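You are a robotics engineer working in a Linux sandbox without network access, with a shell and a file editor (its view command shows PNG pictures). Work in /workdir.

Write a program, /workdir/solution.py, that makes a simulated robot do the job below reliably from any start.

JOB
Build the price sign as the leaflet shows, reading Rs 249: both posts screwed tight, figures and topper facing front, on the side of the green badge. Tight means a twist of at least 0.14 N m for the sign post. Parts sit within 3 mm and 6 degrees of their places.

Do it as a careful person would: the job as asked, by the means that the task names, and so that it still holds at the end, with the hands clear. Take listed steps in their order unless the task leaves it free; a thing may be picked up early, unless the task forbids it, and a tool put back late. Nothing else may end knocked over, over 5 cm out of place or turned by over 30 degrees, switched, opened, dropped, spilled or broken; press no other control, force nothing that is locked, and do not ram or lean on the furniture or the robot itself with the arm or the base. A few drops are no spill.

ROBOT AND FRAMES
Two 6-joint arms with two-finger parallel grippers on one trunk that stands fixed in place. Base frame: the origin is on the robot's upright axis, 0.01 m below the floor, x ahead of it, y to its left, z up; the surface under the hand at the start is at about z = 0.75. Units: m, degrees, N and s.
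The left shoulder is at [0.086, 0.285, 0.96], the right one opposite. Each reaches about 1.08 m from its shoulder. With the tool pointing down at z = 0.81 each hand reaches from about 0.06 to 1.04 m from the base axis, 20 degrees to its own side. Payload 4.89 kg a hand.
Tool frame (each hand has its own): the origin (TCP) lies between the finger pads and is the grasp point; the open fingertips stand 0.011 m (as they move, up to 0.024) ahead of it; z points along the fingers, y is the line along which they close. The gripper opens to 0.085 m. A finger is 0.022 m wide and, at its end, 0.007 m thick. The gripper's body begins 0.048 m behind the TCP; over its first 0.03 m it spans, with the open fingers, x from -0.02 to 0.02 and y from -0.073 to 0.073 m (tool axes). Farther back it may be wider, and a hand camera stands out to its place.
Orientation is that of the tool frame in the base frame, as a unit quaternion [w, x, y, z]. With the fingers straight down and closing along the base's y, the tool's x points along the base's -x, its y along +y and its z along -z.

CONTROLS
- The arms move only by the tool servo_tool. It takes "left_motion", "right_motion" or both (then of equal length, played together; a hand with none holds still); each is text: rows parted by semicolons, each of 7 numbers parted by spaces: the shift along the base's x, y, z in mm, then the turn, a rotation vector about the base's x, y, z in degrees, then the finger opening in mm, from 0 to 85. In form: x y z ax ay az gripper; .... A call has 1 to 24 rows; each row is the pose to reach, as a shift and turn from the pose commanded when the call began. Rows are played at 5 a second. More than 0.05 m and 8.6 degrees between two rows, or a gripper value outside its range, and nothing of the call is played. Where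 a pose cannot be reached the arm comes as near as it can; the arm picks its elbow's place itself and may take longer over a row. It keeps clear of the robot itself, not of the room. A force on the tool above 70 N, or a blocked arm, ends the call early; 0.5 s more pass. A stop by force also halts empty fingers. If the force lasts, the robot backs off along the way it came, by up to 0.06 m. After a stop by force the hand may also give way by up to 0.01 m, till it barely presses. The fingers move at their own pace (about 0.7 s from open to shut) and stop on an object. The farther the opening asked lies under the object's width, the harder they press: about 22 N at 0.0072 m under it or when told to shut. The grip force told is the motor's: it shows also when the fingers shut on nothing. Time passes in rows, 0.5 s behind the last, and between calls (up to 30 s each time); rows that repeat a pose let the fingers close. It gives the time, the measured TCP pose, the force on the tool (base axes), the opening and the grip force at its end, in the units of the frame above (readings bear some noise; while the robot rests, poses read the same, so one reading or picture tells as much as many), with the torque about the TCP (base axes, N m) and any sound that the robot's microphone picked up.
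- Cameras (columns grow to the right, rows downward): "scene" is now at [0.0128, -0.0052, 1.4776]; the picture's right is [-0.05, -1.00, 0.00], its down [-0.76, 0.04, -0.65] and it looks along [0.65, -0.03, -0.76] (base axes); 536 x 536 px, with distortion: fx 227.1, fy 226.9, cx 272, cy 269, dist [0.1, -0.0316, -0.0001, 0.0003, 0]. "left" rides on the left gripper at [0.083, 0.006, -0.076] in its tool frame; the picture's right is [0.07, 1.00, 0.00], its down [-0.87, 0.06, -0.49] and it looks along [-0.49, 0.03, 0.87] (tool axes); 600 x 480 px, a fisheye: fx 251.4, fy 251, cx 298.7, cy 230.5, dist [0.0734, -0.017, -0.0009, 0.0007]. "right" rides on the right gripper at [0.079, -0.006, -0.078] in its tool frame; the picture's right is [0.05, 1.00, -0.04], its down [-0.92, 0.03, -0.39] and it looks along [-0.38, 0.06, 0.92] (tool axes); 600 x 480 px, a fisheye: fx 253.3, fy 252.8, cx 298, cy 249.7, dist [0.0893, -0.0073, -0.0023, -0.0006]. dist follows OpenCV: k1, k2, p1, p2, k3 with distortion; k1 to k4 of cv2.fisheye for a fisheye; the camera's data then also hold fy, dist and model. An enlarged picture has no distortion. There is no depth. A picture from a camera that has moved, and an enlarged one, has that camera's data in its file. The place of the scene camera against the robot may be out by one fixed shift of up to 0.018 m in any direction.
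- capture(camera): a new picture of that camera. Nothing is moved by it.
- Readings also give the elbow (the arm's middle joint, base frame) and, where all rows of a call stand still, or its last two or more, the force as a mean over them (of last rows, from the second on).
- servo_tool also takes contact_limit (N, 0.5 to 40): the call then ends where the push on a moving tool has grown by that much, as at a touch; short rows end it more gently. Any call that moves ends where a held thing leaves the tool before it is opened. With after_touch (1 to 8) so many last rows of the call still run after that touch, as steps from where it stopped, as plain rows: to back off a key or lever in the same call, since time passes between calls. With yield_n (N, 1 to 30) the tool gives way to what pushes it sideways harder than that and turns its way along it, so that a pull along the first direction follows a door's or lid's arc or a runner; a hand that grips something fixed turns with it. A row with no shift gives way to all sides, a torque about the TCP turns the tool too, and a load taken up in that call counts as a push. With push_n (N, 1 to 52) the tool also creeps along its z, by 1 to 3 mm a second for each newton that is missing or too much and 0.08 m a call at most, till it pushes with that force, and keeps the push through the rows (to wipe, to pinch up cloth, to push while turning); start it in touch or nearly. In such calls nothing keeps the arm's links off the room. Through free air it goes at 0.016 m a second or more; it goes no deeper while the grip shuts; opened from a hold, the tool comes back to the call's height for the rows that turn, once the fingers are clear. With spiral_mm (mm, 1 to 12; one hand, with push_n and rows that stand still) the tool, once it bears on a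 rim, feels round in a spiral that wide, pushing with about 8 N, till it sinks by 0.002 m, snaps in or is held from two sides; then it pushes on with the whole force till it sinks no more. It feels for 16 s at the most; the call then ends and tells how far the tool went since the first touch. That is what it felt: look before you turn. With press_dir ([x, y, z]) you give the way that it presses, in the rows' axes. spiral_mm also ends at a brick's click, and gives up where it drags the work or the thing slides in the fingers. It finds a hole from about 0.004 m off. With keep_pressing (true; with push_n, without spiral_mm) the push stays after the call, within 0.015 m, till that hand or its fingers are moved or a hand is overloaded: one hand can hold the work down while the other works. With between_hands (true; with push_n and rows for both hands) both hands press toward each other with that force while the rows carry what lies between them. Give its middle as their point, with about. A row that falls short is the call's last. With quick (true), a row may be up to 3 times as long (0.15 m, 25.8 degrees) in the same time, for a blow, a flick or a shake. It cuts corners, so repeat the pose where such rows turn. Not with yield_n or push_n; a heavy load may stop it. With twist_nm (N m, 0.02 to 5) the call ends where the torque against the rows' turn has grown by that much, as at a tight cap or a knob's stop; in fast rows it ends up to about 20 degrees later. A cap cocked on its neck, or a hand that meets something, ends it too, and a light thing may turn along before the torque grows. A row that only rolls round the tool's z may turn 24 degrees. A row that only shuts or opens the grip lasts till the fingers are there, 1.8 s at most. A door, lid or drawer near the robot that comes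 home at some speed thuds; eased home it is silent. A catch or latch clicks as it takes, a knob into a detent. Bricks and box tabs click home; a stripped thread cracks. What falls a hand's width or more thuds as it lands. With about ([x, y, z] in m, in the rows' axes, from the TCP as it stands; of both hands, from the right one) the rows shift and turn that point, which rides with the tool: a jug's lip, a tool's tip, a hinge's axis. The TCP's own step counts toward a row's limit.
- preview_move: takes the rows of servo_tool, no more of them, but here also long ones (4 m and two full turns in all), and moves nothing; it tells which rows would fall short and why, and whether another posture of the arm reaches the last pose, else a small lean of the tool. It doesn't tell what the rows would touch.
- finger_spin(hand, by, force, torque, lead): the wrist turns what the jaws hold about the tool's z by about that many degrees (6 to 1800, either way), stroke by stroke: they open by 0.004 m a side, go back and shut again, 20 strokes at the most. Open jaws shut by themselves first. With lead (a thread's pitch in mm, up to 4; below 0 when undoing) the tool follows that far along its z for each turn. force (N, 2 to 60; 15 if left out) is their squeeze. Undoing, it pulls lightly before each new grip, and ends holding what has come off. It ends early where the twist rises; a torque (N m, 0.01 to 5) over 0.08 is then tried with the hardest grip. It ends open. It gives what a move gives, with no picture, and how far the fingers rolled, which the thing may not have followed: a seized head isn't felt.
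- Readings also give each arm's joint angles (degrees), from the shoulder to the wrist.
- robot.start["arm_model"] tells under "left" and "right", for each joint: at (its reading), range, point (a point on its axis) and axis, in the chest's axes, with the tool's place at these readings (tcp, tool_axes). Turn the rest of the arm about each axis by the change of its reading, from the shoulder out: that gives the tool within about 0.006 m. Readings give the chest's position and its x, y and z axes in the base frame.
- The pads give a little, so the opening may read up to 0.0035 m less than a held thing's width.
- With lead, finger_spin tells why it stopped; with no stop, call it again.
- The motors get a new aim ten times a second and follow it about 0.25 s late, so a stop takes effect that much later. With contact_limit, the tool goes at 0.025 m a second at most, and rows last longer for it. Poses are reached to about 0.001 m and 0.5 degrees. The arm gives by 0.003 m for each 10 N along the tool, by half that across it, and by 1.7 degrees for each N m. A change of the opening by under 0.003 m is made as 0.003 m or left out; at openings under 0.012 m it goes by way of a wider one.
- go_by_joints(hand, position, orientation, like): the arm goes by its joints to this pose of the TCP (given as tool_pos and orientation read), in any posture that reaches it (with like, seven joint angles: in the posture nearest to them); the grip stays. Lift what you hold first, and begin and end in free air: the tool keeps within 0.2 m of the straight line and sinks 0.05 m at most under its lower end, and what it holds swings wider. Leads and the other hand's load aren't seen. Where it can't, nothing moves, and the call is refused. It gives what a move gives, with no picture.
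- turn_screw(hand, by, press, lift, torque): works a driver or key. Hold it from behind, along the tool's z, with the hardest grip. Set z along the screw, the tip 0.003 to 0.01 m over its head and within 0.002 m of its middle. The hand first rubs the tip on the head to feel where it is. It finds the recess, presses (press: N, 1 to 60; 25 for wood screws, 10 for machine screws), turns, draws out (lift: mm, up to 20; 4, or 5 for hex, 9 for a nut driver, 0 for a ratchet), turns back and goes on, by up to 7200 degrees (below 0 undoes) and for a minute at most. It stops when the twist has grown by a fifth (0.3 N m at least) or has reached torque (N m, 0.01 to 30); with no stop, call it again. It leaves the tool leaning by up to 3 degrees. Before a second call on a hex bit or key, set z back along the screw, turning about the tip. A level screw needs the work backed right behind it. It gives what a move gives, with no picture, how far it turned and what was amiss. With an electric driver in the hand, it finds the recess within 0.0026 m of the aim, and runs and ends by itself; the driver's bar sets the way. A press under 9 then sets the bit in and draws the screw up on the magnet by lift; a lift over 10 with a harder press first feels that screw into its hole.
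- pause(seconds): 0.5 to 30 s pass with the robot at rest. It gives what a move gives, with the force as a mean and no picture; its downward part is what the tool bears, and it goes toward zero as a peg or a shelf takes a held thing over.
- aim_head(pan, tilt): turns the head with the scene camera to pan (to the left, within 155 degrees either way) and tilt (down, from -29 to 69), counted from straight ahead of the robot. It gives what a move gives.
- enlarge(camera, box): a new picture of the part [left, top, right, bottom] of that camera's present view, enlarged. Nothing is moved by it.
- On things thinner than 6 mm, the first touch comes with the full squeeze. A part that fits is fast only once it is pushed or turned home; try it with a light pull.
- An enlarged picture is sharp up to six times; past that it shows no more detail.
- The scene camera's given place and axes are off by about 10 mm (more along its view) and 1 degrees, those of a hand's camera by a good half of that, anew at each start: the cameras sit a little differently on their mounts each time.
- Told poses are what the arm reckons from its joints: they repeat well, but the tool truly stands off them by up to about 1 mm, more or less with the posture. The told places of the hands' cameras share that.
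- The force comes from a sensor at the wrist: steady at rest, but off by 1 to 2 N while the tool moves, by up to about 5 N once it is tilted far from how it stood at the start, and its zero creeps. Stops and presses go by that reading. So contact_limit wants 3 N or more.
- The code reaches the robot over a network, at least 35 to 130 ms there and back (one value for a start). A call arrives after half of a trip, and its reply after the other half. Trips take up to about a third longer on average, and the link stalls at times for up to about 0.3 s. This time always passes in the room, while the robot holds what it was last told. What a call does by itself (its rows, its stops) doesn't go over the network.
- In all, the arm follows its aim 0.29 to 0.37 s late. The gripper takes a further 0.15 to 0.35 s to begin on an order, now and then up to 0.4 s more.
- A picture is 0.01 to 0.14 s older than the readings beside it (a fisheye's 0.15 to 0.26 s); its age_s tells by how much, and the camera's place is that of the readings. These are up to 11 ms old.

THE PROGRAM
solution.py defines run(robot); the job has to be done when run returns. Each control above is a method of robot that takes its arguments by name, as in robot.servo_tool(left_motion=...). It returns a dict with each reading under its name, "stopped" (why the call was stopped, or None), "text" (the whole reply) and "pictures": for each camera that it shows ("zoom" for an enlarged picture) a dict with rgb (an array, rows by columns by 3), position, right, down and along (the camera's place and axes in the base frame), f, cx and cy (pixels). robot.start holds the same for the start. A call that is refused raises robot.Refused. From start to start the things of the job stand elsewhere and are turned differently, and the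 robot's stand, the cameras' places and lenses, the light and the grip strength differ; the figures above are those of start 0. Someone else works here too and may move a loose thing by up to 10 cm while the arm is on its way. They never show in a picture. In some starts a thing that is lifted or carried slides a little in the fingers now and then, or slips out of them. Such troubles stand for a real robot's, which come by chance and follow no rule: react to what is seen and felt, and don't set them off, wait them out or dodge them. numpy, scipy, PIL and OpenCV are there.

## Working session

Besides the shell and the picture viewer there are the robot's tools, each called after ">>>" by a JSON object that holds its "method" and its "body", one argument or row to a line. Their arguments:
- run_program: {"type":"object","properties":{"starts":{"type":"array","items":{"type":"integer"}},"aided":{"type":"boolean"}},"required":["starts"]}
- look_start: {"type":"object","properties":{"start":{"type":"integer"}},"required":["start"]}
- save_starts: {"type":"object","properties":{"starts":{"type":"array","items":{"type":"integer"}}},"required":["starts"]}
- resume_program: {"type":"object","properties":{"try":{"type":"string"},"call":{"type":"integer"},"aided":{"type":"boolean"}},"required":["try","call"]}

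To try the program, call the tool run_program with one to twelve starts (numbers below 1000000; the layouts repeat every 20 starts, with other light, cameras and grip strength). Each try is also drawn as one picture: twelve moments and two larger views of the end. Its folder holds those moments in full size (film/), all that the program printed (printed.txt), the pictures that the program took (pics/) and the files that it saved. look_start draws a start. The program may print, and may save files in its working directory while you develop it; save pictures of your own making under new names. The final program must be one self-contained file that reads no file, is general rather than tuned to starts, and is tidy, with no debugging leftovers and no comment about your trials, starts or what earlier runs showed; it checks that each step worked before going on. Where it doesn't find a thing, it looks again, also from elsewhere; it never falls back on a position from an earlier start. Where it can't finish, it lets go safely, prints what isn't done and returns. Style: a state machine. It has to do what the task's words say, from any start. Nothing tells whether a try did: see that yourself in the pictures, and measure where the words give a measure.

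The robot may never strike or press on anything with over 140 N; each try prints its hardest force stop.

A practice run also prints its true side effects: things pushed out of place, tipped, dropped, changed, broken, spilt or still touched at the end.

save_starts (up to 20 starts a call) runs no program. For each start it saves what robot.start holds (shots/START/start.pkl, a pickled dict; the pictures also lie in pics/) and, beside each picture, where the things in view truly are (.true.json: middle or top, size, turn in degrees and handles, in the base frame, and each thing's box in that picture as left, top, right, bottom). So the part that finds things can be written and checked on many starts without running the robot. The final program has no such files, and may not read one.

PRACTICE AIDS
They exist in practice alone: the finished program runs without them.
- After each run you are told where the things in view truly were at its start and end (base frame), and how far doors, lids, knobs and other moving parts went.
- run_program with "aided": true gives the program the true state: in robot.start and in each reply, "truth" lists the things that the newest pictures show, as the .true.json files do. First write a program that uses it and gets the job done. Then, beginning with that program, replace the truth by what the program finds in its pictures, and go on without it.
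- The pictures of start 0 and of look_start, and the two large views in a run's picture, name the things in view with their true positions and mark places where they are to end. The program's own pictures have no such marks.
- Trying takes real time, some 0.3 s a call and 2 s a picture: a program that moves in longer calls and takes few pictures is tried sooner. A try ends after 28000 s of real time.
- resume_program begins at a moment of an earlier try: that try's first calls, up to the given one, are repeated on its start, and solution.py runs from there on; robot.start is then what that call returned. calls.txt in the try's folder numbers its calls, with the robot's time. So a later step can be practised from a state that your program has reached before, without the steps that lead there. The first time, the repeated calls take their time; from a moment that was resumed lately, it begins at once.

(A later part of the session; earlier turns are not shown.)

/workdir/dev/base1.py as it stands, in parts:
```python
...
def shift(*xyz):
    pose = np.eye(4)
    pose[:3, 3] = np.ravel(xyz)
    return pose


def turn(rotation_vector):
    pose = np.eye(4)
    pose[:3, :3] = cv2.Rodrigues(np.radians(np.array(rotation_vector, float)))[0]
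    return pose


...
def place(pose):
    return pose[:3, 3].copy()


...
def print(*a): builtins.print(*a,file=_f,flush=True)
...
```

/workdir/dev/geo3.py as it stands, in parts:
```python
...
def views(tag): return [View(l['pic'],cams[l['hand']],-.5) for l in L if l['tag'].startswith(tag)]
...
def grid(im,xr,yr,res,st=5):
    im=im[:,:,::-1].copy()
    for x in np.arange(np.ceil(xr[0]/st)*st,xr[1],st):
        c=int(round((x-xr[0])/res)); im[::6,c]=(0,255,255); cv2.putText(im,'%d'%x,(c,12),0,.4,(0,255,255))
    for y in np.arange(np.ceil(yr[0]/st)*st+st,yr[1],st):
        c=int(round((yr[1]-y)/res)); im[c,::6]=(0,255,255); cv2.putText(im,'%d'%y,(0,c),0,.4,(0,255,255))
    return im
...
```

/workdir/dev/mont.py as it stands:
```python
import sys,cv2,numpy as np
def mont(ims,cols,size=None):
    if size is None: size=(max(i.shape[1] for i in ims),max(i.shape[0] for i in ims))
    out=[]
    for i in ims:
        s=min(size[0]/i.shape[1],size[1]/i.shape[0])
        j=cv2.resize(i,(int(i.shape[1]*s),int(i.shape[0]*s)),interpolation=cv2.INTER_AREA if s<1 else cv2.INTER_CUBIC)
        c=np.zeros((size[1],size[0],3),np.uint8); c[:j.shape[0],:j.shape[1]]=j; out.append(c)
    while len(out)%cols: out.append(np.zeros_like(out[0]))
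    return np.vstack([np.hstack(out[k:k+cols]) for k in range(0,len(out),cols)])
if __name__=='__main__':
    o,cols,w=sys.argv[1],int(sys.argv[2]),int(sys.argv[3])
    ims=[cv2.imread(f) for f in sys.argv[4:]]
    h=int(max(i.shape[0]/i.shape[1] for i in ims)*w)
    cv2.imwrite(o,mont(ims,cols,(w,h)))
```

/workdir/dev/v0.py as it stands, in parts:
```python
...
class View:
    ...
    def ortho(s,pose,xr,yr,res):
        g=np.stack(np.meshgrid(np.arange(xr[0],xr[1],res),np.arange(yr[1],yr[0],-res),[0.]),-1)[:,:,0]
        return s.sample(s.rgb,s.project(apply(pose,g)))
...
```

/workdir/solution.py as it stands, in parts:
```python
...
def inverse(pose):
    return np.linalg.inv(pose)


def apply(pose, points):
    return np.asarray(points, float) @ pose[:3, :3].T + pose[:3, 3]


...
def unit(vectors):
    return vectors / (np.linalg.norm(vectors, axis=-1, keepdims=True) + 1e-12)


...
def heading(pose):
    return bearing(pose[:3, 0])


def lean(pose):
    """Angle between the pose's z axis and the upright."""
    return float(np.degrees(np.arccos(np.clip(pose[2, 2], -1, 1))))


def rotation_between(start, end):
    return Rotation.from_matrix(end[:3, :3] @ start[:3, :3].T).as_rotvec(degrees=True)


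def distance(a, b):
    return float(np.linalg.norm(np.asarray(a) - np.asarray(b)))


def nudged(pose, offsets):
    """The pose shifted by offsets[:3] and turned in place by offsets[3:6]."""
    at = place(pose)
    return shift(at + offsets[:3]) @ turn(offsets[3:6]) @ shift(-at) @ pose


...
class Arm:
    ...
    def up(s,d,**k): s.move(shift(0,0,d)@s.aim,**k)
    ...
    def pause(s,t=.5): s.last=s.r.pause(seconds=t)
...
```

>>> {"method": "run_program", "body": {
  "starts": [0],
  "aided": true
}}

```text
start 0: the program ran to its end; ended at 48 s after 42 calls; force stops 0; side effects: none; picture: runs/009_start0/film.png
truly, at the start (base frame, m): sign frame middle [0.708, 0.295, 0.789], turned -74.0 degrees; rupee tile middle [0.677, -0.086, 0.793], turned -102.0 degrees; two tile middle [0.579, -0.088, 0.793], turned -96.0 degrees; four tile middle [0.554, -0.144, 0.793], turned -91.0 degrees; nine tile middle [0.646, -0.235, 0.793], turned -96.0 degrees; offer topper middle [0.784, 0.253, 0.802], turned 84.0 degrees; sign post middle [0.612, 0.205, 0.801], turned 99.0 degrees; sign post middle [0.605, 0.313, 0.801], turned -53.0 degrees; seven tile middle [0.564, -0.226, 0.793], turned -96.0 degrees; five tile middle [0.653, -0.166, 0.793], turned -96.0 degrees; blue t-shirt middle [0.769, 0.649, 0.777], its own corners (two of the hem, then the upper outer ends) [[0.709, 0.673, 0.751], [0.728, 0.584, 0.751], [0.755, 0.554, 0.751], [0.734, 0.735, 0.751]], the middle of its top edge [0.866, 0.617, 0.751], 20% lying open; sign foot middle [0.658, 0.063, 0.774], turned -96.0 degrees; grey kit board middle [0.677, 0.061, 0.763], turned -96.0 degrees
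truly, at the end (base frame, m): sign frame middle [0.708, 0.295, 0.789], turned -74.0 degrees; rupee tile middle [0.677, -0.086, 0.793], turned -102.0 degrees; two tile middle [0.579, -0.088, 0.793], turned -96.0 degrees; four tile middle [0.554, -0.144, 0.793], turned -91.0 degrees; nine tile middle [0.646, -0.235, 0.793], turned -96.0 degrees; offer topper middle [0.784, 0.253, 0.802], turned 84.0 degrees; sign post middle [0.612, 0.205, 0.801], turned 99.0 degrees; sign post middle [0.605, 0.313, 0.801], turned -53.0 degrees; seven tile middle [0.564, -0.226, 0.793], turned -96.0 degrees; five tile middle [0.653, -0.166, 0.793], turned -96.0 degrees; sign foot middle [0.658, 0.063, 0.774], turned -96.0 degrees; grey kit board middle [0.677, 0.061, 0.763], turned -96.0 degrees; price sign leaflet middle [0.959, -0.018, 0.889], turned -97.0 degrees
```

>>> {"method": "save_starts", "body": {
  "starts": [20,21,28,48,1008]
}}

```text
shots/20: start.pkl, pics/000_scene.true.json, pics/000_right.true.json, pics/000_left.true.json
shots/21: start.pkl, pics/000_scene.true.json, pics/000_right.true.json, pics/000_left.true.json
shots/28: start.pkl, pics/000_scene.true.json, pics/000_right.true.json, pics/000_left.true.json
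shots/48: start.pkl, pics/000_scene.true.json, pics/000_right.true.json, pics/000_left.true.json
shots/1008: start.pkl, pics/000_scene.true.json, pics/000_right.true.json, pics/000_left.true.json
```

```bash
cd /workdir; cut -c1-400 runs/009*/out.txt; for s in 0 20 8 28 48; do python3 -c "
import json
j=json.load(open('shots/$s/pics/000_scene.true.json')); print($s,[(t['name'][:7],t['centre'],t.get('yaw')) for t in j['things']][:8:2],j['things'][0]['size'])"; done
cat > dev/geo5.py <<'E'
import sys,glob; sys.path.insert(0,'dev')
from geo3 import *
L=pickle.load(open(glob.glob('runs/009*/log.pkl')[0],'rb'))
ims=[]
for l in L[:5]:
    v=View(l['pic'],cams['right'],-.5); P=shift(-.5,.5,-1.5)@l['other']
    if l['tag']=='side':
        if l['w']==40: continue
        xr,yr=(-5,85),(-30,130); ims.append(grid(v.ortho(shift(place(P))@shift(0,-14,0)@turn([90,0,0]),xr,yr,.2),xr,yr,.2,10))
    else:
        xr,yr=(-125,50),(-30,130); ims.append(grid(v.ortho(shift(place(P))@turn([90,0,0]),xr,yr,.2),xr,yr,.2,10))
cv2.imwrite('view/a.png',np.hstack(ims))
E
python3 dev/geo5.py
```

```text
A t 40.2 [520.   61.9 944.6] yaw 160.6 F [0.7, 0.7, -1.2] T [-0.13, 0.15, 0.0] w 0.0249 0.1 | ['left hand out of reach, approached as far as the arm can: row 1 (row 1: joint 6 at its end (1 is at the should']
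[520.   -63.64 993.64] t 43.0 [ 559.2 -151.1  968.4] yaw -178.4 F [-4.1, 1.5, -0.2] T [-0.06, -0.3, -0.54] w 0.0297 0.0 | ['right hand out of reach, approached as far as the arm can: row 1 (row 1: joint 6 at its end (1 is at the shoul']
[520.  -49.5 979.5] t 44.1 [ 558.6 -146.1  961.5] yaw -177.8 F [-4.3, 1.2, -0.7] T [0.02, -0.36, -0.53] w 0.0297 0.1 | ['right hand out of reach, approached as far as the arm can: row 1 (row 1: joint 6 at its end (1 is at the shoul']
[520.   -42.43 972.43] t 45.4 [ 558.6 -140.7  954.4] yaw -177.3 F [-4.6, 1.5, -0.1] T [-0.07, -0.34, -0.59] w 0.0297 0.0 | []
[520.   -36.77 966.77] t 46.3 [ 558.7 -140.8  954.4] yaw -177.5 F [-4.8, 1.9, 0.1] T [-0.12, -0.35, -0.62] w 0.0297 0.0 | ['right hand out of reach, approached as far as the arm can: row 1 (row 1: joint 6 at its end (1 is at the shoul']
[520.   -31.82 961.82] t 47.5 [ 558.9 -137.5  949.3] yaw -176.5 F [-4.1, 1.7, 0.3] T [-0.12, -0.26, -0.54] w 0.0297 0.1 | []
left hand would fall short: row 2 (row 2: joint 3 at its end (1 is at the shoulder); short by 0.302 m and 0.0 degrees; no clear posture reaches the last pose from here)
{'stopped': None, 'text': 'every row is in reach', 'every row is in reach': '', 'truth': [{'name': 'sign frame', 'centre': [0.708, 0.295, 0.789], 'size': [0.214, 0.017, 0.056], 'yaw': -74.0, 'tilt': 0, 'foot_top_z': [0.761, 0.817]}, {'name': 'rupee tile', 'centre': [0.677, -0.086, 0.793], 'size': [0.04, 0.005, 0.064], 'yaw': -102.0, 'tilt': 0, 'foot_top_z': [0.761, 0.825]}, {'name': 'two tile', 'c
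0 [('sign fr', [0.708, 0.295, 0.789], -74.0), ('two til', [0.579, -0.088, 0.793], -96.0), ('nine ti', [0.646, -0.235, 0.793], -96.0), ('sign po', [0.612, 0.205, 0.801], 99.0)] [0.214, 0.017, 0.056]
20 [('sign fr', [0.708, 0.295, 0.789], -74.0), ('two til', [0.579, -0.088, 0.793], -96.0), ('nine ti', [0.646, -0.235, 0.793], -96.0), ('sign po', [0.612, 0.205, 0.801], 99.0)] [0.214, 0.017, 0.056]
8 [('sign fr', [0.791, 0.199, 0.785], 105.0), ('two til', [0.894, -0.17, 0.788], 99.0), ('nine ti', [0.777, -0.187, 0.788], -89.0), ('sign po', [0.721, 0.104, 0.796], -39.0)] [0.209, 0.017, 0.054]
28 [('sign fr', [0.791, 0.199, 0.785], 105.0), ('two til', [0.894, -0.17, 0.788], 99.0), ('nine ti', [0.777, -0.187, 0.788], -89.0), ('sign po', [0.721, 0.104, 0.796], -39.0)] [0.209, 0.017, 0.054]
48 [('sign fr', [0.791, 0.199, 0.785], 105.0), ('two til', [0.894, -0.17, 0.788], 99.0), ('nine ti', [0.777, -0.187, 0.788], -89.0), ('sign po', [0.721, 0.104, 0.796], -39.0)] [0.209, 0.017, 0.054]
```

View /workdir/view/a.png

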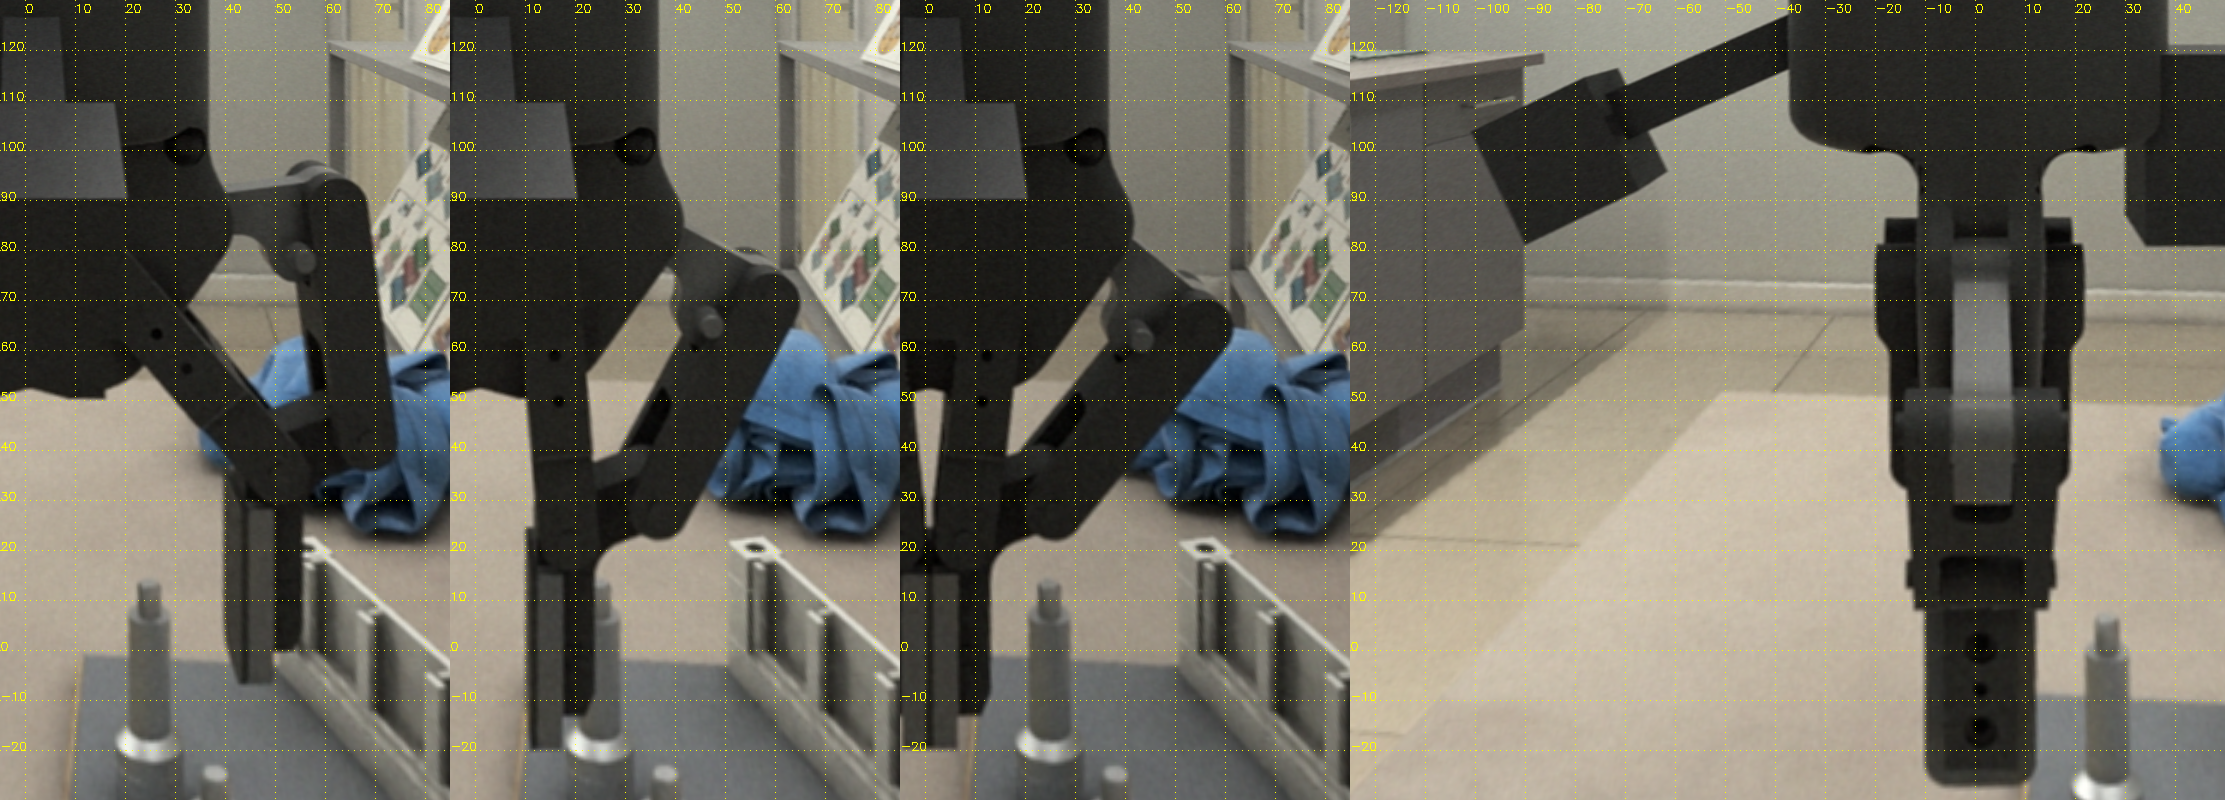

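```bash
cd /workdir
cat > src/20_shapes.py <<'E'
# ----------------------------------------------------------------------------
# Shapes of the kit's parts and of the gripper.
# ----------------------------------------------------------------------------

def spaced(start, end, step):
    count = max(2, int(distance(start, end) / step))
    return start + np.outer((np.arange(count) + 0.5) / count, np.subtract(end, start))


def stacked(groups, columns):
    return [np.vstack([np.zeros((0, 3))] + [np.broadcast_to(g[i], g[0].shape) for g in groups])
            for i in range(columns)]


class Shape:
    """A solid made of boxes and upright rods, with rings and lines that show on it.

    boxes: (x0, x1, y0, y1, z0, z1); rods: (x, y, z0, z1, radius); rings: (x, y, z, radius);
    lines: (x0, y0, z0, x1, y1, z1). colour names the channel in which the solid stands out:
    "yellow" and "red" all over, "light" with its upper faces, None in none.
    """

    def __init__(self, boxes=(), rods=(), rings=(), lines=(), bevel=0.0, colour=None, scale=1.0):
        self.boxes = scale * np.reshape(boxes, (-1, 3, 2))
        self.rods = scale * np.reshape(rods, (-1, 5))
        self.bevel, self.colour = scale * bevel, colour
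        hulls = np.vstack([self.boxes] + [[[(x - r, x + r), (y - r, y + r), (z0, z1)]]
                                          for x, y, z0, z1, r in self.rods])
        self.low, self.high = hulls[:, :, 0].min(0), hulls[:, :, 1].max(0)
        self.middle = (self.low + self.high) / 2
        self.corners = np.array(list(itertools.product(*zip(self.low, self.high))))
        self.edges = None
        marks = [(spaced(a, b, 2.0), unit(b - a)) for a, b in scale * np.reshape(lines, (-1, 2, 3))]
        for x, y, z, radius in scale * np.reshape(rings, (-1, 4)):
            angles = np.linspace(0, 2 * np.pi, 24, endpoint=False)
            spokes = np.outer(np.cos(angles), X) + np.outer(np.sin(angles), Y)
            marks.append(((x, y, z) + radius * spokes, np.cross(Z, spokes)))
        self.marks = stacked(marks, 2)

    def box_edges(self):
        """Points on the boxes' free edges, with the edge's direction and its two faces' normals."""
        if self.edges is None:
            axes, groups = np.eye(3), []
            for box, k, a, b in itertools.product(self.boxes, range(3), (0, 1), (0, 1)):
                i, j = (k + 1) % 3, (k + 2) % 3
                base = box[i, a] * axes[i] + box[j, b] * axes[j]
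                step = np.clip(np.ptp(box[k]) / 8, 1.0, 4.0)
                points = spaced(base + (box[k, 0] + self.bevel) * axes[k],
                                base + (box[k, 1] - self.bevel) * axes[k], step)
                groups.append((points, axes[k], (2 * a - 1) * axes[i], (2 * b - 1) * axes[j]))
            points, along, first, second = stacked(groups, 4)
            free = np.minimum(self.clearance(points + 0.3 * first - 0.1 * second),
                              self.clearance(points + 0.3 * second - 0.1 * first)) > 0
            self.edges = points[free], along[free], first[free], second[free]
        return self.edges

    def outline(self, eye, up):
        """Visible edge points, their directions, and the way in which the colour falls (or zero)."""
        points, along, first, second = self.box_edges()
        sees_first = np.sum(first * (eye - points), 1, keepdims=True) > 0
        sees_second = np.sum(second * (eye - points), 1, keepdims=True) > 0
        first_up = sees_first & (first @ up > 0.8)[:, None]
        second_up = sees_second & (second @ up > 0.8)[:, None]
        rim = sees_first != sees_second
        outward = unit(np.cross(along, points - eye))
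        outward *= np.sign(np.sum(outward * (first + second), 1, keepdims=True))
        points = points + self.bevel * (np.where(rim, outward, unit(first + second)) - first - second)
        if self.colour == "light":
            shown, falls = rim | first_up | second_up, first_up * second + second_up * first
        elif self.colour:
            shown, falls = rim, outward
        else:
            shown, falls = rim & (first_up | second_up), 0 * outward
        shown = shown[:, 0]
        groups = [(points[shown], along[shown], falls[shown]), (*self.marks, 0 * Z)]
        for x, y, z0, z1, radius in self.rods[self.rods[:, 3] - self.rods[:, 2] > 5]:
            towards = (eye - (x, y, 0)) * (1, 1, 0)
            cosine = min(1.0, radius / (np.linalg.norm(towards) + 1e-9))
            for sine in np.sqrt(1 - cosine ** 2) * np.array([-1, 1]):
                side = cosine * unit(towards) + sine * np.cross(Z, unit(towards))
                line = spaced((x, y, z0 + 1) + radius * side, (x, y, z1 - 1) + radius * side, 2.0)
                groups.append((line, Z, side * bool(self.colour)))
        points, along, falls = stacked(groups, 3)
        end_on = np.abs(np.sum(along * unit(points - eye), 1)) > 0.98
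        shown = ~self.hides(eye, points) & ~end_on
        return points[shown], along[shown], falls[shown]

    def hides(self, eye, points, margin=0.0):
        """Which of the points lie behind the solid, seen from the eye."""
        rays = points - eye + 1e-9
        margin -= 0.3 * self.bevel + 0.2
        reach = (self.boxes + (-margin, margin) - eye[:, None]) / rays[:, None, :, None]
        enter, leave = reach.min(3).max(2), reach.max(3).min(2)
        hidden = ((enter < leave) & (enter < 1) & (enter > 0)).any(1)
        for x, y, z0, z1, radius in self.rods:
            start, flat = eye[:2] - (x, y), rays[:, :2]
            square = np.sum(flat ** 2, 1)
            nearest = -(flat @ start) / square
            half = np.sqrt(np.maximum(nearest ** 2 - (start @ start - (radius + margin) ** 2) / square, 0))
            ends = (np.array([z0 - margin, z1 + margin]) - eye[2]) / rays[:, 2:]
            enter, leave = np.maximum(nearest - half, ends.min(1)), np.minimum(nearest + half, ends.max(1))
            hidden |= (enter < leave) & (enter < 1) & (enter > 0)
        return hidden

    def clearance(self, points):
        """Distance of each point from the solid; below zero inside it."""
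        gaps = [np.abs(points - box.mean(1)) - np.ptp(box, axis=1) / 2 for box in self.boxes]
        gaps += [np.c_[np.linalg.norm(points[:, :2] - (x, y), axis=1) - radius,
                       np.abs(points[:, 2] - (z0 + z1) / 2) - (z1 - z0) / 2]
                 for x, y, z0, z1, radius in self.rods]
        return np.min([np.linalg.norm(np.maximum(gap, 0), axis=1) + np.minimum(gap.max(1), 0)
                       for gap in gaps], axis=0)

    def skin(self, step):
        """Points all over the solid's boxes."""
        return np.vstack([np.stack(np.meshgrid(*[np.linspace(a, b, int(np.ceil((b - a) / step)) + 1)
                                                 for a, b in box]), -1).reshape(-1, 3)
                          for box in self.boxes])


class Thing:
    """A shape at a pose. support is the share of its outline that the last pictures confirmed."""

    def __init__(self, kind, shape, pose):
        self.kind, self.shape, self.pose = kind, shape, pose
        self.support = 0.0
        self.label = None

    @property
    def middle(self):
        return apply(self.pose, self.shape.middle)

    @property
    def corners(self):
        return apply(self.pose, self.shape.corners)

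    @property
    def stands(self):
        return lean(self.pose) < 20

    def clearance(self, points):
        return self.shape.clearance(apply(inverse(self.pose), points))

    def hides(self, eye, points, margin):
        back = inverse(self.pose)
        return self.shape.hides(apply(back, eye), apply(back, points), margin)


# The kit's proportions; its true size is measured on the foot.
FOOT_TOP, BADGE_TOP, STUD_TOP, STUD_X = 14.0, 14.3, 26.0, 55.0
BADGE = np.array([(-39.9, -41.2, BADGE_TOP), (39.9, -41.2, BADGE_TOP),
                  (39.9, -23.2, BADGE_TOP), (-39.9, -23.2, BADGE_TOP)])
POST_SHOULDER, POST_TOP, THREAD_LENGTH, THREAD_PITCH = 70.0, 82.0, 3.75, 1.25
FRAME_TOP, SLOT_FLOOR, SLOT_PITCH, HOLE_X, HOLE_DEPTH = 58.0, 16.0, 45.5, 102.0, 14.0
TILE_TOP, TOPPER_TOP = 66.0, 84.0
BOARD_THICKNESS = 12.0


def kit_shapes(scale):
    dividers = SLOT_PITCH * np.arange(-2, 3)
    frame = [(-111, 111, -9, 9, 0, SLOT_FLOOR), (-111, -93.2, -9, 9, SLOT_FLOOR, FRAME_TOP),
             (93.2, 111, -9, 9, SLOT_FLOOR, FRAME_TOP), (-93.2, 93.2, 3, 6.4, SLOT_FLOOR, FRAME_TOP),
             (-93.2, 93.2, -5.8, -3.1, SLOT_FLOOR, 22.5)]
    frame += [(x - 1.5, x + 1.5, -3.1, 3, SLOT_FLOOR, 57.5) for x in dividers]
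    frame += [(max(x - 4.3, -92.5), min(x + 4.3, 92.5), -5.8, -3.1, 22.5, 56) for x in dividers]
    return {
        "foot": Shape([(-100, 100, -42.5, 42.5, 0, FOOT_TOP)],
                      [(x, 0, FOOT_TOP, STUD_TOP - 1, 3.8) for x in (-STUD_X, STUD_X)],
                      [(x, 0, STUD_TOP, 3) for x in (-STUD_X, STUD_X)],
                      np.hstack([BADGE, np.roll(BADGE, 1, 0)]), bevel=2.5, scale=scale),
        "post": Shape(rods=[(0, 0, 0, 21.3, 12.9), (0, 0, 21.3, 23.5, 10.5), (0, 0, 25.6, POST_SHOULDER, 8),
                            (0, 0, 21.3, 26, 8), (0, 0, POST_SHOULDER, 80, 4.5), (0, 0, 79, POST_TOP, 3.3)],
                      rings=[(0, 0, 0.3, 12.9), (0, 0, 21.3, 12.9), (0, 0, 25.6, 8),
                             (0, 0, POST_SHOULDER, 8), (0, 0, POST_TOP, 3.3)], scale=scale),
        "frame": Shape(frame, rings=[(x, 0, FRAME_TOP, 4.6) for x in (-HOLE_X, HOLE_X)],
                       bevel=0.4, colour="light", scale=scale),
        "tile": Shape([(-21, 21, -2.5, 2.5, 0, TILE_TOP)], bevel=0.7, colour="yellow", scale=scale),
        "topper": Shape([(-111, 111, -4, 4, 42.5, TOPPER_TOP)],
                        [(x, 0, 0, 42.5, 4) for x in (-HOLE_X, HOLE_X)], bevel=1.3, colour="red", scale=scale),
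    }


def fingertip(opening):
    """How far the fingertips stand ahead of the TCP."""
    return float(np.interp(opening, (0, 25, 40, 55, 70, 85), (24.2, 24.0, 22.8, 20.3, 16.5, 11.0)))


def gripper_shape(opening, camera_place):
    half, tip = opening / 2, fingertip(opening)
    knuckle, elbow = half + 31, 62 + opening / 8
    side = [(11, half, half + 7, tip - 7, tip), (11, half, half + 13.5, tip - 34, tip - 7),
            (14, half, half + 14, tip - 44, tip - 34), (19, half, half + 15, -50, tip - 44),
            (8, half, knuckle, tip - 53, tip - 44), (8, half, (knuckle + elbow) / 2, -48, tip - 53),
            (8, 30, elbow, -95, -48)]
    boxes = [(-x, x, *sorted((sign * y0, sign * y1)), z0, z1)
             for x, y0, y1, z0, z1 in side for sign in (-1, 1)]
    x, y, z = camera_place
    boxes += [(-20, 20, -40, 40, -98, -48), (-40, 40, -40, 40, -200, -98),
              (x - 22, x + 22, y - 20, y + 20, z - 42, z - 3)]
    return Shape(boxes)


E
cat > src/30_vision.py <<'E'
# ----------------------------------------------------------------------------
# Seeing: pictures, edge fits and searches.
# ----------------------------------------------------------------------------

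def camera_pose(picture):
    pose = shift(1000 * np.asarray(picture["position"]))
    axes = np.array([picture["right"], picture["down"], picture["along"]]).T
    pose[:3, :3] = Rotation.from_matrix(axes).as_matrix()
    return pose


def zoom_box(lens, pose, points):
    """The square of a camera's plain picture that holds the points."""
    rays = apply(inverse(pose), points)
    angle = np.minimum(np.arctan2(np.linalg.norm(rays[:, :2], axis=1), rays[:, 2]), 1.0)
    radius = angle if lens.get("model") == "fisheye" else np.tan(angle)
    k1, k2 = lens.get("dist", (0, 0))[:2]
    radius = radius * (1 + k1 * radius ** 2 + k2 * radius ** 4)
    pixels = (lens["cx"], lens["cy"]) + lens["f"] * radius[:, None] * unit(rays[:, :2])
    size = np.array(lens["rgb"].shape[1::-1])
    half = np.clip(np.ptp(pixels, axis=0).max() / 2 + 5, size.max() / 12, size.min() / 2)
    middle = np.clip((pixels.min(0) + pixels.max(0)) / 2, half, size - half)
    return [int(v) for v in (*(middle - half), *(middle + half))]


def channel(rgb, name):
    red, green, blue = np.moveaxis(rgb, -1, 0)
    if name == "yellow":
        return (np.minimum(red, green) - blue) / (np.maximum(red, green) + 10)
    if name == "red":
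        return (red - np.maximum(green, blue)) / (red + 10)
    if name == "green":
        return (green - np.maximum(red, blue)) / (green + 10)
    if name == "brown":
        return (red - blue) / (red + blue + 10)
    return np.log((red + green + blue) / 3 + 10)


class View:
    """An enlarged picture with its camera's pose, and the grippers that stood in its way."""

    def __init__(self, picture, pose, blockers=()):
        self.rgb = cv2.GaussianBlur(picture["rgb"].astype(np.float32), (0, 0), 0.8)
        self.f = picture["f"]
        self.centre = np.array([picture["cx"], picture["cy"]]) - 0.5
        self.told, self.pose, self.blockers = camera_pose(picture), pose, list(blockers)
        self.grain = float(np.median(np.linalg.norm(np.diff(self.rgb[::4], axis=1), axis=2)))

    @property
    def eye(self):
        return place(self.pose)

    def project(self, points, pose=None):
        rays = apply(inverse(self.pose if pose is None else pose), points)
        return self.f * rays[..., :2] / np.maximum(rays[..., 2:], 1.0) + self.centre

    def on_level(self, pixels, height):
        rays = np.c_[(pixels - self.centre) / self.f, np.ones(len(pixels))] @ self.pose[:3, :3].T
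        return self.eye + rays * ((height - self.eye[2]) / np.minimum(rays[:, 2:], -1e-3))

    def sample(self, pixels):
        pixels = pixels.astype(np.float32)
        return cv2.remap(self.rgb, pixels[..., 0], pixels[..., 1], cv2.INTER_LINEAR,
                         borderMode=cv2.BORDER_REPLICATE)

    def shows(self, points, others=()):
        """Which points lie in the picture, with no gripper or other thing before them."""
        pixels = self.project(points)
        shown = np.all((pixels > 4) & (pixels < np.array(self.rgb.shape[1::-1]) - 5), axis=1)
        for things, margin in ((self.blockers, 1.0), (others, 0.5)):
            for thing in things:
                shown[shown] = ~thing.hides(self.eye, points[shown], margin)
        return shown


class Edges:
    """The picture's edges that lie nearest to a shape's outline, within a reach in mm."""

    def __init__(self, view, camera, shape, pose, reach, others=()):
        back = inverse(pose)
        points, along, falls = shape.outline(apply(back, place(camera)), unit(back[:3, 2]))
        shown = view.shows(apply(pose, points), others)
        self.points, along, falls = points[shown], along[shown], falls[shown]
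        self.pixels = self.normals = np.zeros((0, 2))
        self.found = self.close = np.zeros(0, bool)
        self.per_mm = view.f / apply(inverse(camera) @ pose, shape.middle)[2].clip(50)
        self.reach = float(np.clip(reach * self.per_mm, 2.5, 40))
        if not shown.any():
            return
        pixels = view.project(apply(pose, self.points), camera)
        tangents = unit(view.project(apply(pose, self.points + 0.2 * along), camera) - pixels)
        self.normals = tangents[:, ::-1] * (-1, 1)
        falls = view.project(apply(pose, self.points + 0.2 * falls), camera) - pixels
        sign = np.sign(np.sum(falls * self.normals, 1, keepdims=True))
        steps = np.arange(-int(2 * self.reach) - 3, int(2 * self.reach) + 4) / 2
        across = pixels[:, None] + steps[:, None] * self.normals[:, None]
        profile = np.mean([view.sample(across + k * tangents[:, None]) for k in range(-2, 3)], axis=0)
        slope = np.linalg.norm(profile[:, 2:] - profile[:, :-2], axis=2)
        before, here, after = slope[:, 1:-3], slope[:, 2:-2], slope[:, 3:-1]
        tone = channel(profile, shape.colour)
        fall = sign * (tone[:, :-6] - tone[:, 6:])
        least = 0.6 + 1.5 * view.grain
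        peaks = (here >= before) & (here > after) & (here > least) & ((sign == 0) | (fall > 0.04))
        steps = steps[3:-3]
        merit = peaks * np.sqrt(here) * np.exp(-(steps / self.reach) ** 2)
        best = np.arange(len(merit)), merit.argmax(1)
        curve = np.minimum(before[best] - 2 * here[best] + after[best], -1e-6)
        offsets = steps[best[1]] + np.clip(0.25 * (before[best] - after[best]) / curve, -0.5, 0.5)
        self.pixels = pixels + offsets[:, None] * self.normals
        self.found = peaks.any(1)
        self.close = self.found & (np.abs(offsets) < max(1.0, 0.35 * self.per_mm))

    def misfit(self, view, camera, pose):
        gaps = view.project(apply(pose, self.points), camera) - self.pixels
        return np.sum(gaps * self.normals, 1)[self.found]


def fit_edges(views, shapes, layout, spread, reaches, others=()):
    """Finds the offsets at which the shapes' outlines lie on the pictures' edges.

    layout(offsets) gives the shapes' poses and the cameras' poses; spread is how far each offset
    is expected to go. Returns the offsets and, for each shape, the share of its outline confirmed.
    """
    spread = np.array(spread, float)
    free = np.flatnonzero(spread)
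    offsets = np.zeros(len(spread))

    def match(reach):
        poses, cameras = layout(offsets)
        things = [Thing("", shape, pose) for shape, pose in zip(shapes, poses)]
        return {(i, j): Edges(view, cameras[j], shape, poses[i], reach,
                              [*others, *things[:i], *things[i + 1:]])
                for i, shape in enumerate(shapes) for j, view in enumerate(views)}

    def misfit(edges, at):
        poses, cameras = layout(at)
        return np.concatenate([e.misfit(views[j], cameras[j], poses[i]) / (0.25 * e.reach)
                               for (i, j), e in edges.items()])

    for reach in reaches:
        edges = match(reach)
        gaps = misfit(edges, offsets)
        slopes = np.array([(misfit(edges, offsets + 1e-3 * spread * (np.arange(len(spread)) == k)) - gaps) / 1e-3
                           for k in free]).T
        step = np.zeros(len(free))
        for softness in (16, 4, 1, 1, 1, 1):
            weighted = slopes.T * (0.3 / (1 + (gaps + slopes @ step) ** 2 / softness))
            step = np.linalg.solve(weighted @ slopes + np.eye(len(free)),
                                   -weighted @ gaps - offsets[free] / spread[free])
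        offsets[free] += step * spread[free]
    edges = match(reaches[-1])
    close = [np.concatenate([edges[i, j].close for j in range(len(views))]) for i in range(len(shapes))]
    return offsets, [hits.sum() / max(len(hits), 20) for hits in close]


def settle(thing, views, spread, reaches, others=()):
    """Moves the thing to where the pictures show it; it turns about its middle."""
    start = thing.pose @ shift(thing.shape.middle)

    def layout(offsets):
        return [nudged(start, offsets) @ shift(-thing.shape.middle)], [view.pose for view in views]

    offsets, (thing.support,) = fit_edges(views, [thing.shape], layout, spread, reaches, others)
    thing.pose = layout(offsets)[0][0]
    return thing


def find_badge(view, height):
    """The foot's rough pose and the badge's corners in the picture, or None."""
    green = cv2.morphologyEx((channel(view.rgb, "green") > 0.16).astype(np.uint8), cv2.MORPH_OPEN, np.ones((3, 3)))
    outlines = cv2.findContours(green, cv2.RETR_EXTERNAL, cv2.CHAIN_APPROX_NONE)[0]
    for outline in sorted(outlines, key=cv2.contourArea, reverse=True)[:8]:
        flat = view.on_level(outline[:, 0], height)[:, :2].astype(np.float32)
        middle, (length, width), angle = cv2.minAreaRect(flat)
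        if length < width:
            length, width, angle = width, length, angle + 90
        if not (62 < length < 95 and 10 < width < 26 and cv2.contourArea(flat) > 0.7 * length * width):
            continue
        badges = [shift(*middle, height) @ turn((angle + flip) * Z) for flip in (0, 180)]
        behind = np.array([[(x, y, 0) for x in range(-35, 36, 10)] for y in (30, 40, 50)])
        shades = [np.median(view.sample(view.project(apply(badge, behind)))) for badge in badges]
        if min(shades) < 0.85 * max(shades):
            badge = badges[int(np.argmin(shades))]
            corners = np.sign(BADGE - BADGE.mean(0)) * (length / 2, width / 2, 0)
            return badge @ shift(-BADGE.mean(0)), view.project(apply(badge, corners))
    return None


def calibrate(views, corners, rough_foot):
    """From views of the foot: its pose as this arm reckons, the camera's mount error, the kit's scale."""
    spread = np.array([20, 20, 20, 0.15, 0.15, 5, 5, 5, 5, 0.6, 0.6, 0.6, 0.05])

    def unpack(values):
        return rough_foot @ nudged(np.eye(4), values[:6]), nudged(np.eye(4), values[6:12]), 1 + values[12]

    def layout(values):
        foot, mount_error, scale = unpack(values)
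        return [np.diag([scale, scale, scale, 1])], [inverse(foot) @ view.told @ mount_error for view in views]

    def corner_misfit(values):
        (pose,), cameras = layout(values)
        return np.concatenate([(view.project(apply(pose, BADGE), camera) - seen).ravel()
                               for view, camera, seen in zip(views, cameras, corners)] + [values / spread])

    start = least_squares(corner_misfit, np.zeros(13), x_scale=spread, loss="soft_l1", f_scale=2).x
    for view, camera in zip(views, layout(start)[1]):
        for blocker in view.blockers:
            blocker.pose = camera @ inverse(view.pose) @ blocker.pose
        view.pose = camera
    rest, (support,) = fit_edges(views, [kit_shapes(1.0)["foot"]], lambda rest: layout(start + rest),
                                 spread, (3, 3, 2, 1.5, 1, 0.7, 0.7))
    return (*unpack(start + rest), support)


E
cat > src/40_arm.py <<'E'
# ----------------------------------------------------------------------------
# The arms. Poses are given in the job frame: its origin lies under the foot's
# middle, x runs along the price, y away from the badge and z up.
# ----------------------------------------------------------------------------

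class Setback(Exception):
    """A step did not work out."""


def tool_pose(at, pointing, camera_side):
    z = unit(np.array(pointing, float))
    y = unit(np.cross(z, camera_side))
    pose = shift(at)
    pose[:3, :3] = np.array([np.cross(y, z), y, z]).T
    return pose


def from_above(at, side, tilt=0.0):
    """The tool pointing down with its camera at the bearing side; tilt leans it over to that side."""
    return shift(at) @ turn(side * Z) @ turn(tilt * Y) @ tool_pose(0 * Z, -Z, X)


class Arm:
    ROW_MM, ROW_DEGREES, ROLL_DEGREES, MOST_ROWS = 45.0, 8.3, 23.0, 24

    def __init__(self, robot, name):
        self.robot, self.name = robot, name
        self.side = -1 if name == "left" else 1
        self.reply = robot.start
        self.job = np.eye(4)
        self.mount_error = np.eye(4)
        self.commanded = self.told
        self.opening = 85.0
        self.lens = robot.capture(camera=name)["pictures"][name]
        self.told_mount = inverse(self.told) @ camera_pose(self.lens)
        model = robot.start["arm_model"][name]
        points, axes = 1000 * np.array(model["point"]), np.array(model["axis"])
        self.shoulder = points[0] + 1000 * np.array(robot.start["chest position"])
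        self.sideways = (points[5] - points[0]) @ axes[1]
        self.length = sum(np.linalg.norm(np.cross(points[b] - points[a], axes[1])) for a, b in ((1, 3), (3, 4)))
        self.wrist_link = abs((points[6] - points[5]) @ axes[5])
        self.hand_length = abs((1000 * np.array(model["tcp"]) - points[5]) @ axes[6])
        self.roll_limit = model["range"][6][1] - 5

    # Readings.

    @property
    def told(self):
        w, *xyz = self.reply[self.name + "_orientation"]
        pose = shift(1000 * np.array(self.reply[self.name + "_tool_pos"]))
        pose[:3, :3] = Rotation.from_quat([*xyz, w]).as_matrix()
        return pose

    @property
    def pose(self):
        return inverse(self.job) @ self.told

    @property
    def aim(self):
        return inverse(self.job) @ self.commanded

    @property
    def mount(self):
        return self.told_mount @ self.mount_error

    @property
    def width(self):
        return 1000 * self.reply[self.name + "_width"]

    @property
    def force(self):
        return np.array(self.reply[self.name + "_wrist_force"]) @ self.job[:3, :3]

    @property
    def twist(self):
        return self.reply[self.name + "_ft_torque"][2]

    @property
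    def gripper(self):
        return Thing("gripper", gripper_shape(self.width, place(self.mount)), self.pose)

    # Kinematics.

    def wrist(self, pose):
        """The arm's stretch, the wrist's sideways bend, and the tool's pose with the last joint at zero."""
        told = self.job @ pose
        pointing = told[:3, 2]
        span = place(told) - self.hand_length * pointing - self.shoulder
        plane = np.arctan2(span[1], span[0]) - np.arcsin(np.clip(self.sideways / np.hypot(*span[:2]), -1, 1))
        normal = np.array([-np.sin(plane), np.cos(plane), 0])
        outward = unit(np.cross(pointing, normal))
        stretch = np.linalg.norm(span - self.wrist_link * outward - self.sideways * normal)
        bend = np.degrees(np.arcsin(abs(pointing @ normal)))
        return stretch, bend, inverse(self.job) @ tool_pose(place(told), pointing, -outward)

    def roll_of(self, pose):
        return heading(inverse(self.wrist(pose)[2]) @ pose)

    def rolled(self, pose, roll):
        return self.wrist(pose)[2] @ turn(roll * Z)

    def reaches(self, *poses):
        return all(170 < stretch < self.length - 8 and bend < 65 and abs(self.roll_of(pose)) < self.roll_limit
                   for pose in poses for stretch, bend, _ in [self.wrist(pose)])

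    def path(self, start, goal, step):
        """Rows along a straight line, turning the way that the last joint allows."""
        rolls = self.roll_of(start), self.roll_of(goal)
        turning = max(np.linalg.norm(rotation_between(start, goal)), 1e-6)
        count = int(np.ceil(max(distance(place(start), place(goal)) / step, turning / self.ROW_DEGREES)))
        while True:
            rows = []
            for share in np.arange(1, count + 1) / count:
                between = (1 - share) * start + share * goal
                between[:3, 2] = unit(between[:3, 2])
                rows.append(self.rolled(between, np.interp(share, (0, 1), rolls)))
            widest = max(np.linalg.norm(rotation_between(a, b)) for a, b in zip([start] + rows, rows))
            if widest <= self.ROW_DEGREES:
                return rows
            if count > 200:
                raise Setback(f"the {self.name} arm has no smooth way to its goal")
            count = int(np.ceil(count * widest / self.ROW_DEGREES))

    # Moves.

    def play(self, rows, **options):
        """Plays poses as rows. Returns why the robot stopped early, or None."""
        for first in range(0, len(rows), self.MOST_ROWS):
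            poses = [self.job @ row for row in rows[first:first + self.MOST_ROWS]]
            numbers = [(*(place(pose) - place(self.commanded)), *rotation_between(self.commanded, pose),
                        self.opening) for pose in poses]
            text = "; ".join(" ".join(f"{value:.3f}" for value in row) for row in numbers)
            self.reply = self.robot.servo_tool(**{self.name + "_motion": text}, **options)
            self.commanded = poses[-1]
            if self.reply["stopped"] or "push_n" in options or not self.is_at(self.aim, 2.5, 1.5):
                self.commanded = self.told
            if self.reply["stopped"]:
                return self.reply["stopped"]
        return None

    def is_at(self, goal, mm, degrees):
        return (distance(place(self.pose), place(goal)) < mm
                and np.linalg.norm(rotation_between(self.pose, goal)) < degrees)

    def move(self, *goals, step=ROW_MM):
        """Moves through free air from pose to pose."""
        starts = (self.aim, *goals)
        stopped = self.play([row for start, goal in zip(starts, goals) for row in self.path(start, goal, step)])
        if stopped or not self.is_at(goals[-1], 5, 3):
            raise Setback(f"the {self.name} hand did not get there ({stopped or 'out of reach'})")

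    def feel(self, goal, force, step=4.0):
        """Moves gently towards the goal; True if it touched something on the way."""
        return bool(self.play(self.path(self.aim, goal, step), contact_limit=force))

    def trim(self, goal, tolerance=0.2, tries=4):
        """Corrects the last bit. The servo ignores tiny steps, so each goes by a small detour."""
        for _ in range(tries):
            error = np.r_[place(goal) - place(self.pose), rotation_between(self.pose, goal)]
            if np.linalg.norm(np.cross(error[:3], goal[:3, 2])) < tolerance and np.linalg.norm(error[3:]) < 0.25:
                return
            aim = nudged(self.aim, 0.8 * error)
            self.play([aim @ shift(-3 * Z) @ turn(1.5 * Z), aim])

    def roll(self, degrees, step=ROLL_DEGREES, **options):
        """Turns about the tool's axis, clockwise as the tool looks. Returns why it stopped, or None."""
        calls = int(np.ceil(abs(degrees) / 165))
        for _ in range(calls):
            count = int(np.ceil(abs(degrees) / calls / step))
            angles = degrees / calls * np.arange(1, count + 1) / count
            stopped = self.play([self.aim @ turn(angle * Z) for angle in angles], **options)
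            if stopped:
                return stopped
        return None

    def grip(self, opening):
        self.opening = float(np.clip(opening, 0, 85))
        self.play([self.aim])

    def rest(self):
        self.reply = self.robot.pause(seconds=0.5)

    def look(self, points, blockers=()):
        """An enlarged picture of the points; the arm has to be at rest."""
        box = zoom_box(self.lens, self.pose @ self.mount, points)
        picture = self.robot.enlarge(camera=self.name, box=box)["pictures"]["zoom"]
        pose = inverse(self.job) @ camera_pose(picture) @ self.mount_error
        return View(picture, pose, [self.gripper, *blockers])

    def viewpoint(self, eye, side, tilt=0.0):
        """A tool pose in reach that brings the camera to the eye, or as near as may be."""
        pose = from_above(eye, side, tilt) @ shift(-place(self.mount))
        homeward = unit((apply(inverse(self.job), self.shoulder) - eye) * (1, 1, 0))
        for _ in range(30):
            pose = self.rolled(pose, np.clip(self.roll_of(pose), 2 - self.roll_limit, self.roll_limit - 2))
            if self.reaches(pose):
                break
            pose = shift((10 if self.wrist(pose)[0] > self.length / 2 else -10) * homeward) @ pose
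        return pose


E
cat > dev/log.py <<'E'


# ---- development logging ----
import builtins, pickle, time, traceback
_f = open('out.txt', 'w')
np.set_printoptions(precision=2, suppress=True, linewidth=200)
def log(*a): builtins.print(*a, file=_f, flush=True)
_views = []
_View_init = View.__init__
def _vi(self, picture, pose, blockers=()):
    _View_init(self, picture, pose, blockers)
    self.meta = {k: v for k, v in picture.items() if k != 'rgb'}; self.number = len(_views) + 1; _views.append(self.number)
View.__init__ = _vi
def dumpv(v): return dict(number=v.number, meta=v.meta, pose=v.pose, blockers=[(b.shape.boxes, b.pose) for b in v.blockers])
E
cat > dev/collect.py <<'E'
def block(centre, half):
    return np.array(centre) + np.array(list(itertools.product(*[(-h, h) for h in half])))
def run(robot):
    arms=[Arm(robot,'left'),Arm(robot,'right')]; D={'truth':robot.start.get('truth')}
    lens=robot.start['pictures']['scene']
    pic=robot.enlarge(camera='scene',box=zoom_box(lens,camera_pose(lens),block((700,0,770),(220,250,0))))['pictures']['zoom']
    f=find_badge(View(pic,camera_pose(pic)),770)
    log('scene',None if f is None else (place(f[0]),heading(f[0])))
    for a in arms: a.job=f[0]
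    park=lambda a:a.move(a.viewpoint(np.array([330*a.side,-260,330]),-90))
    park(arms[0])
    def shot(a,eye,side,tilt,pts):
        a.move(a.viewpoint(np.array(eye,float),side,tilt)); a.rest(); return a.look(pts)
    for a in arms[::-1]:
        s=a.side; own=90-90*s; V=[]; C=[]
        for eye,side,tilt in(((100*s,-50,220),-90,0),((50*s,-10,210),own,0),((150*s,-30,210),own,25),((0,-170,170),-90,35),((0,-60,330),-90,0),((0,30,220),-90,0),((-50*s,-10,210),180-own,0),((-100*s,-50,220),-90,0)):
            v=shot(a,eye,side,tilt,block((0,0,14),(112,55,0))); b=find_badge(v,14)
            if b is None: log('nobadge',eye); continue
            V.append(v); C.append(b[1])
        D[a.name+'cal']=([dumpv(v) for v in V],C,a.job)
        t=time.time(); a.job,a.mount_error,scale,sup=calibrate(V,C,a.job)
        log(a.name,place(a.job),rotation_between(turn(heading(a.job)*Z),a.job)[:2],'%.2f'%heading(a.job),'mount',place(a.mount_error),rotation_between(np.eye(4),a.mount_error),'scale %.4f sup %.2f'%(scale,sup),'%.1fs'%(time.time()-t))
        D[a.name]=dict(job=a.job,mount=a.mount,scale=scale)
        if s>0: S=[((170,110,270),150,0),((230,-170,270),-90,15),((290,110,270),30,0)]; pts=block((230,-25,30),(125,100,30))
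        else: S=[((-110,40,330),0,10),((-210,-130,330),-90,10),((-310,40,330),180,10)]; pts=block((-215,10,30),(150,150,30))
        D[a.name+'survey']=[dumpv(shot(a,*x,pts)) for x in S]
        a.grip(0); log('grip',a.reply[a.name+'_grip_force']); a.opening=85
        park(a)
    log([(t['centre'],t['yaw'],t['foot_top_z'],t['size']) for t in robot.start.get('truth',[]) if 'foot' in t['name']])
    pickle.dump(D,open('data.pkl','wb'))
E
cat src/[1-4]*.py dev/log.py dev/collect.py > solution.py; python3 -c "
exec(open('solution.py').read())
k=kit_shapes(.96)
for n,s in k.items(): print(n,len(s.outline(np.array([30,-100,200.]),Z)[0]))"; rm out.txt
```

```text
foot 240
post 152
frame 589
tile 54
topper 200
```

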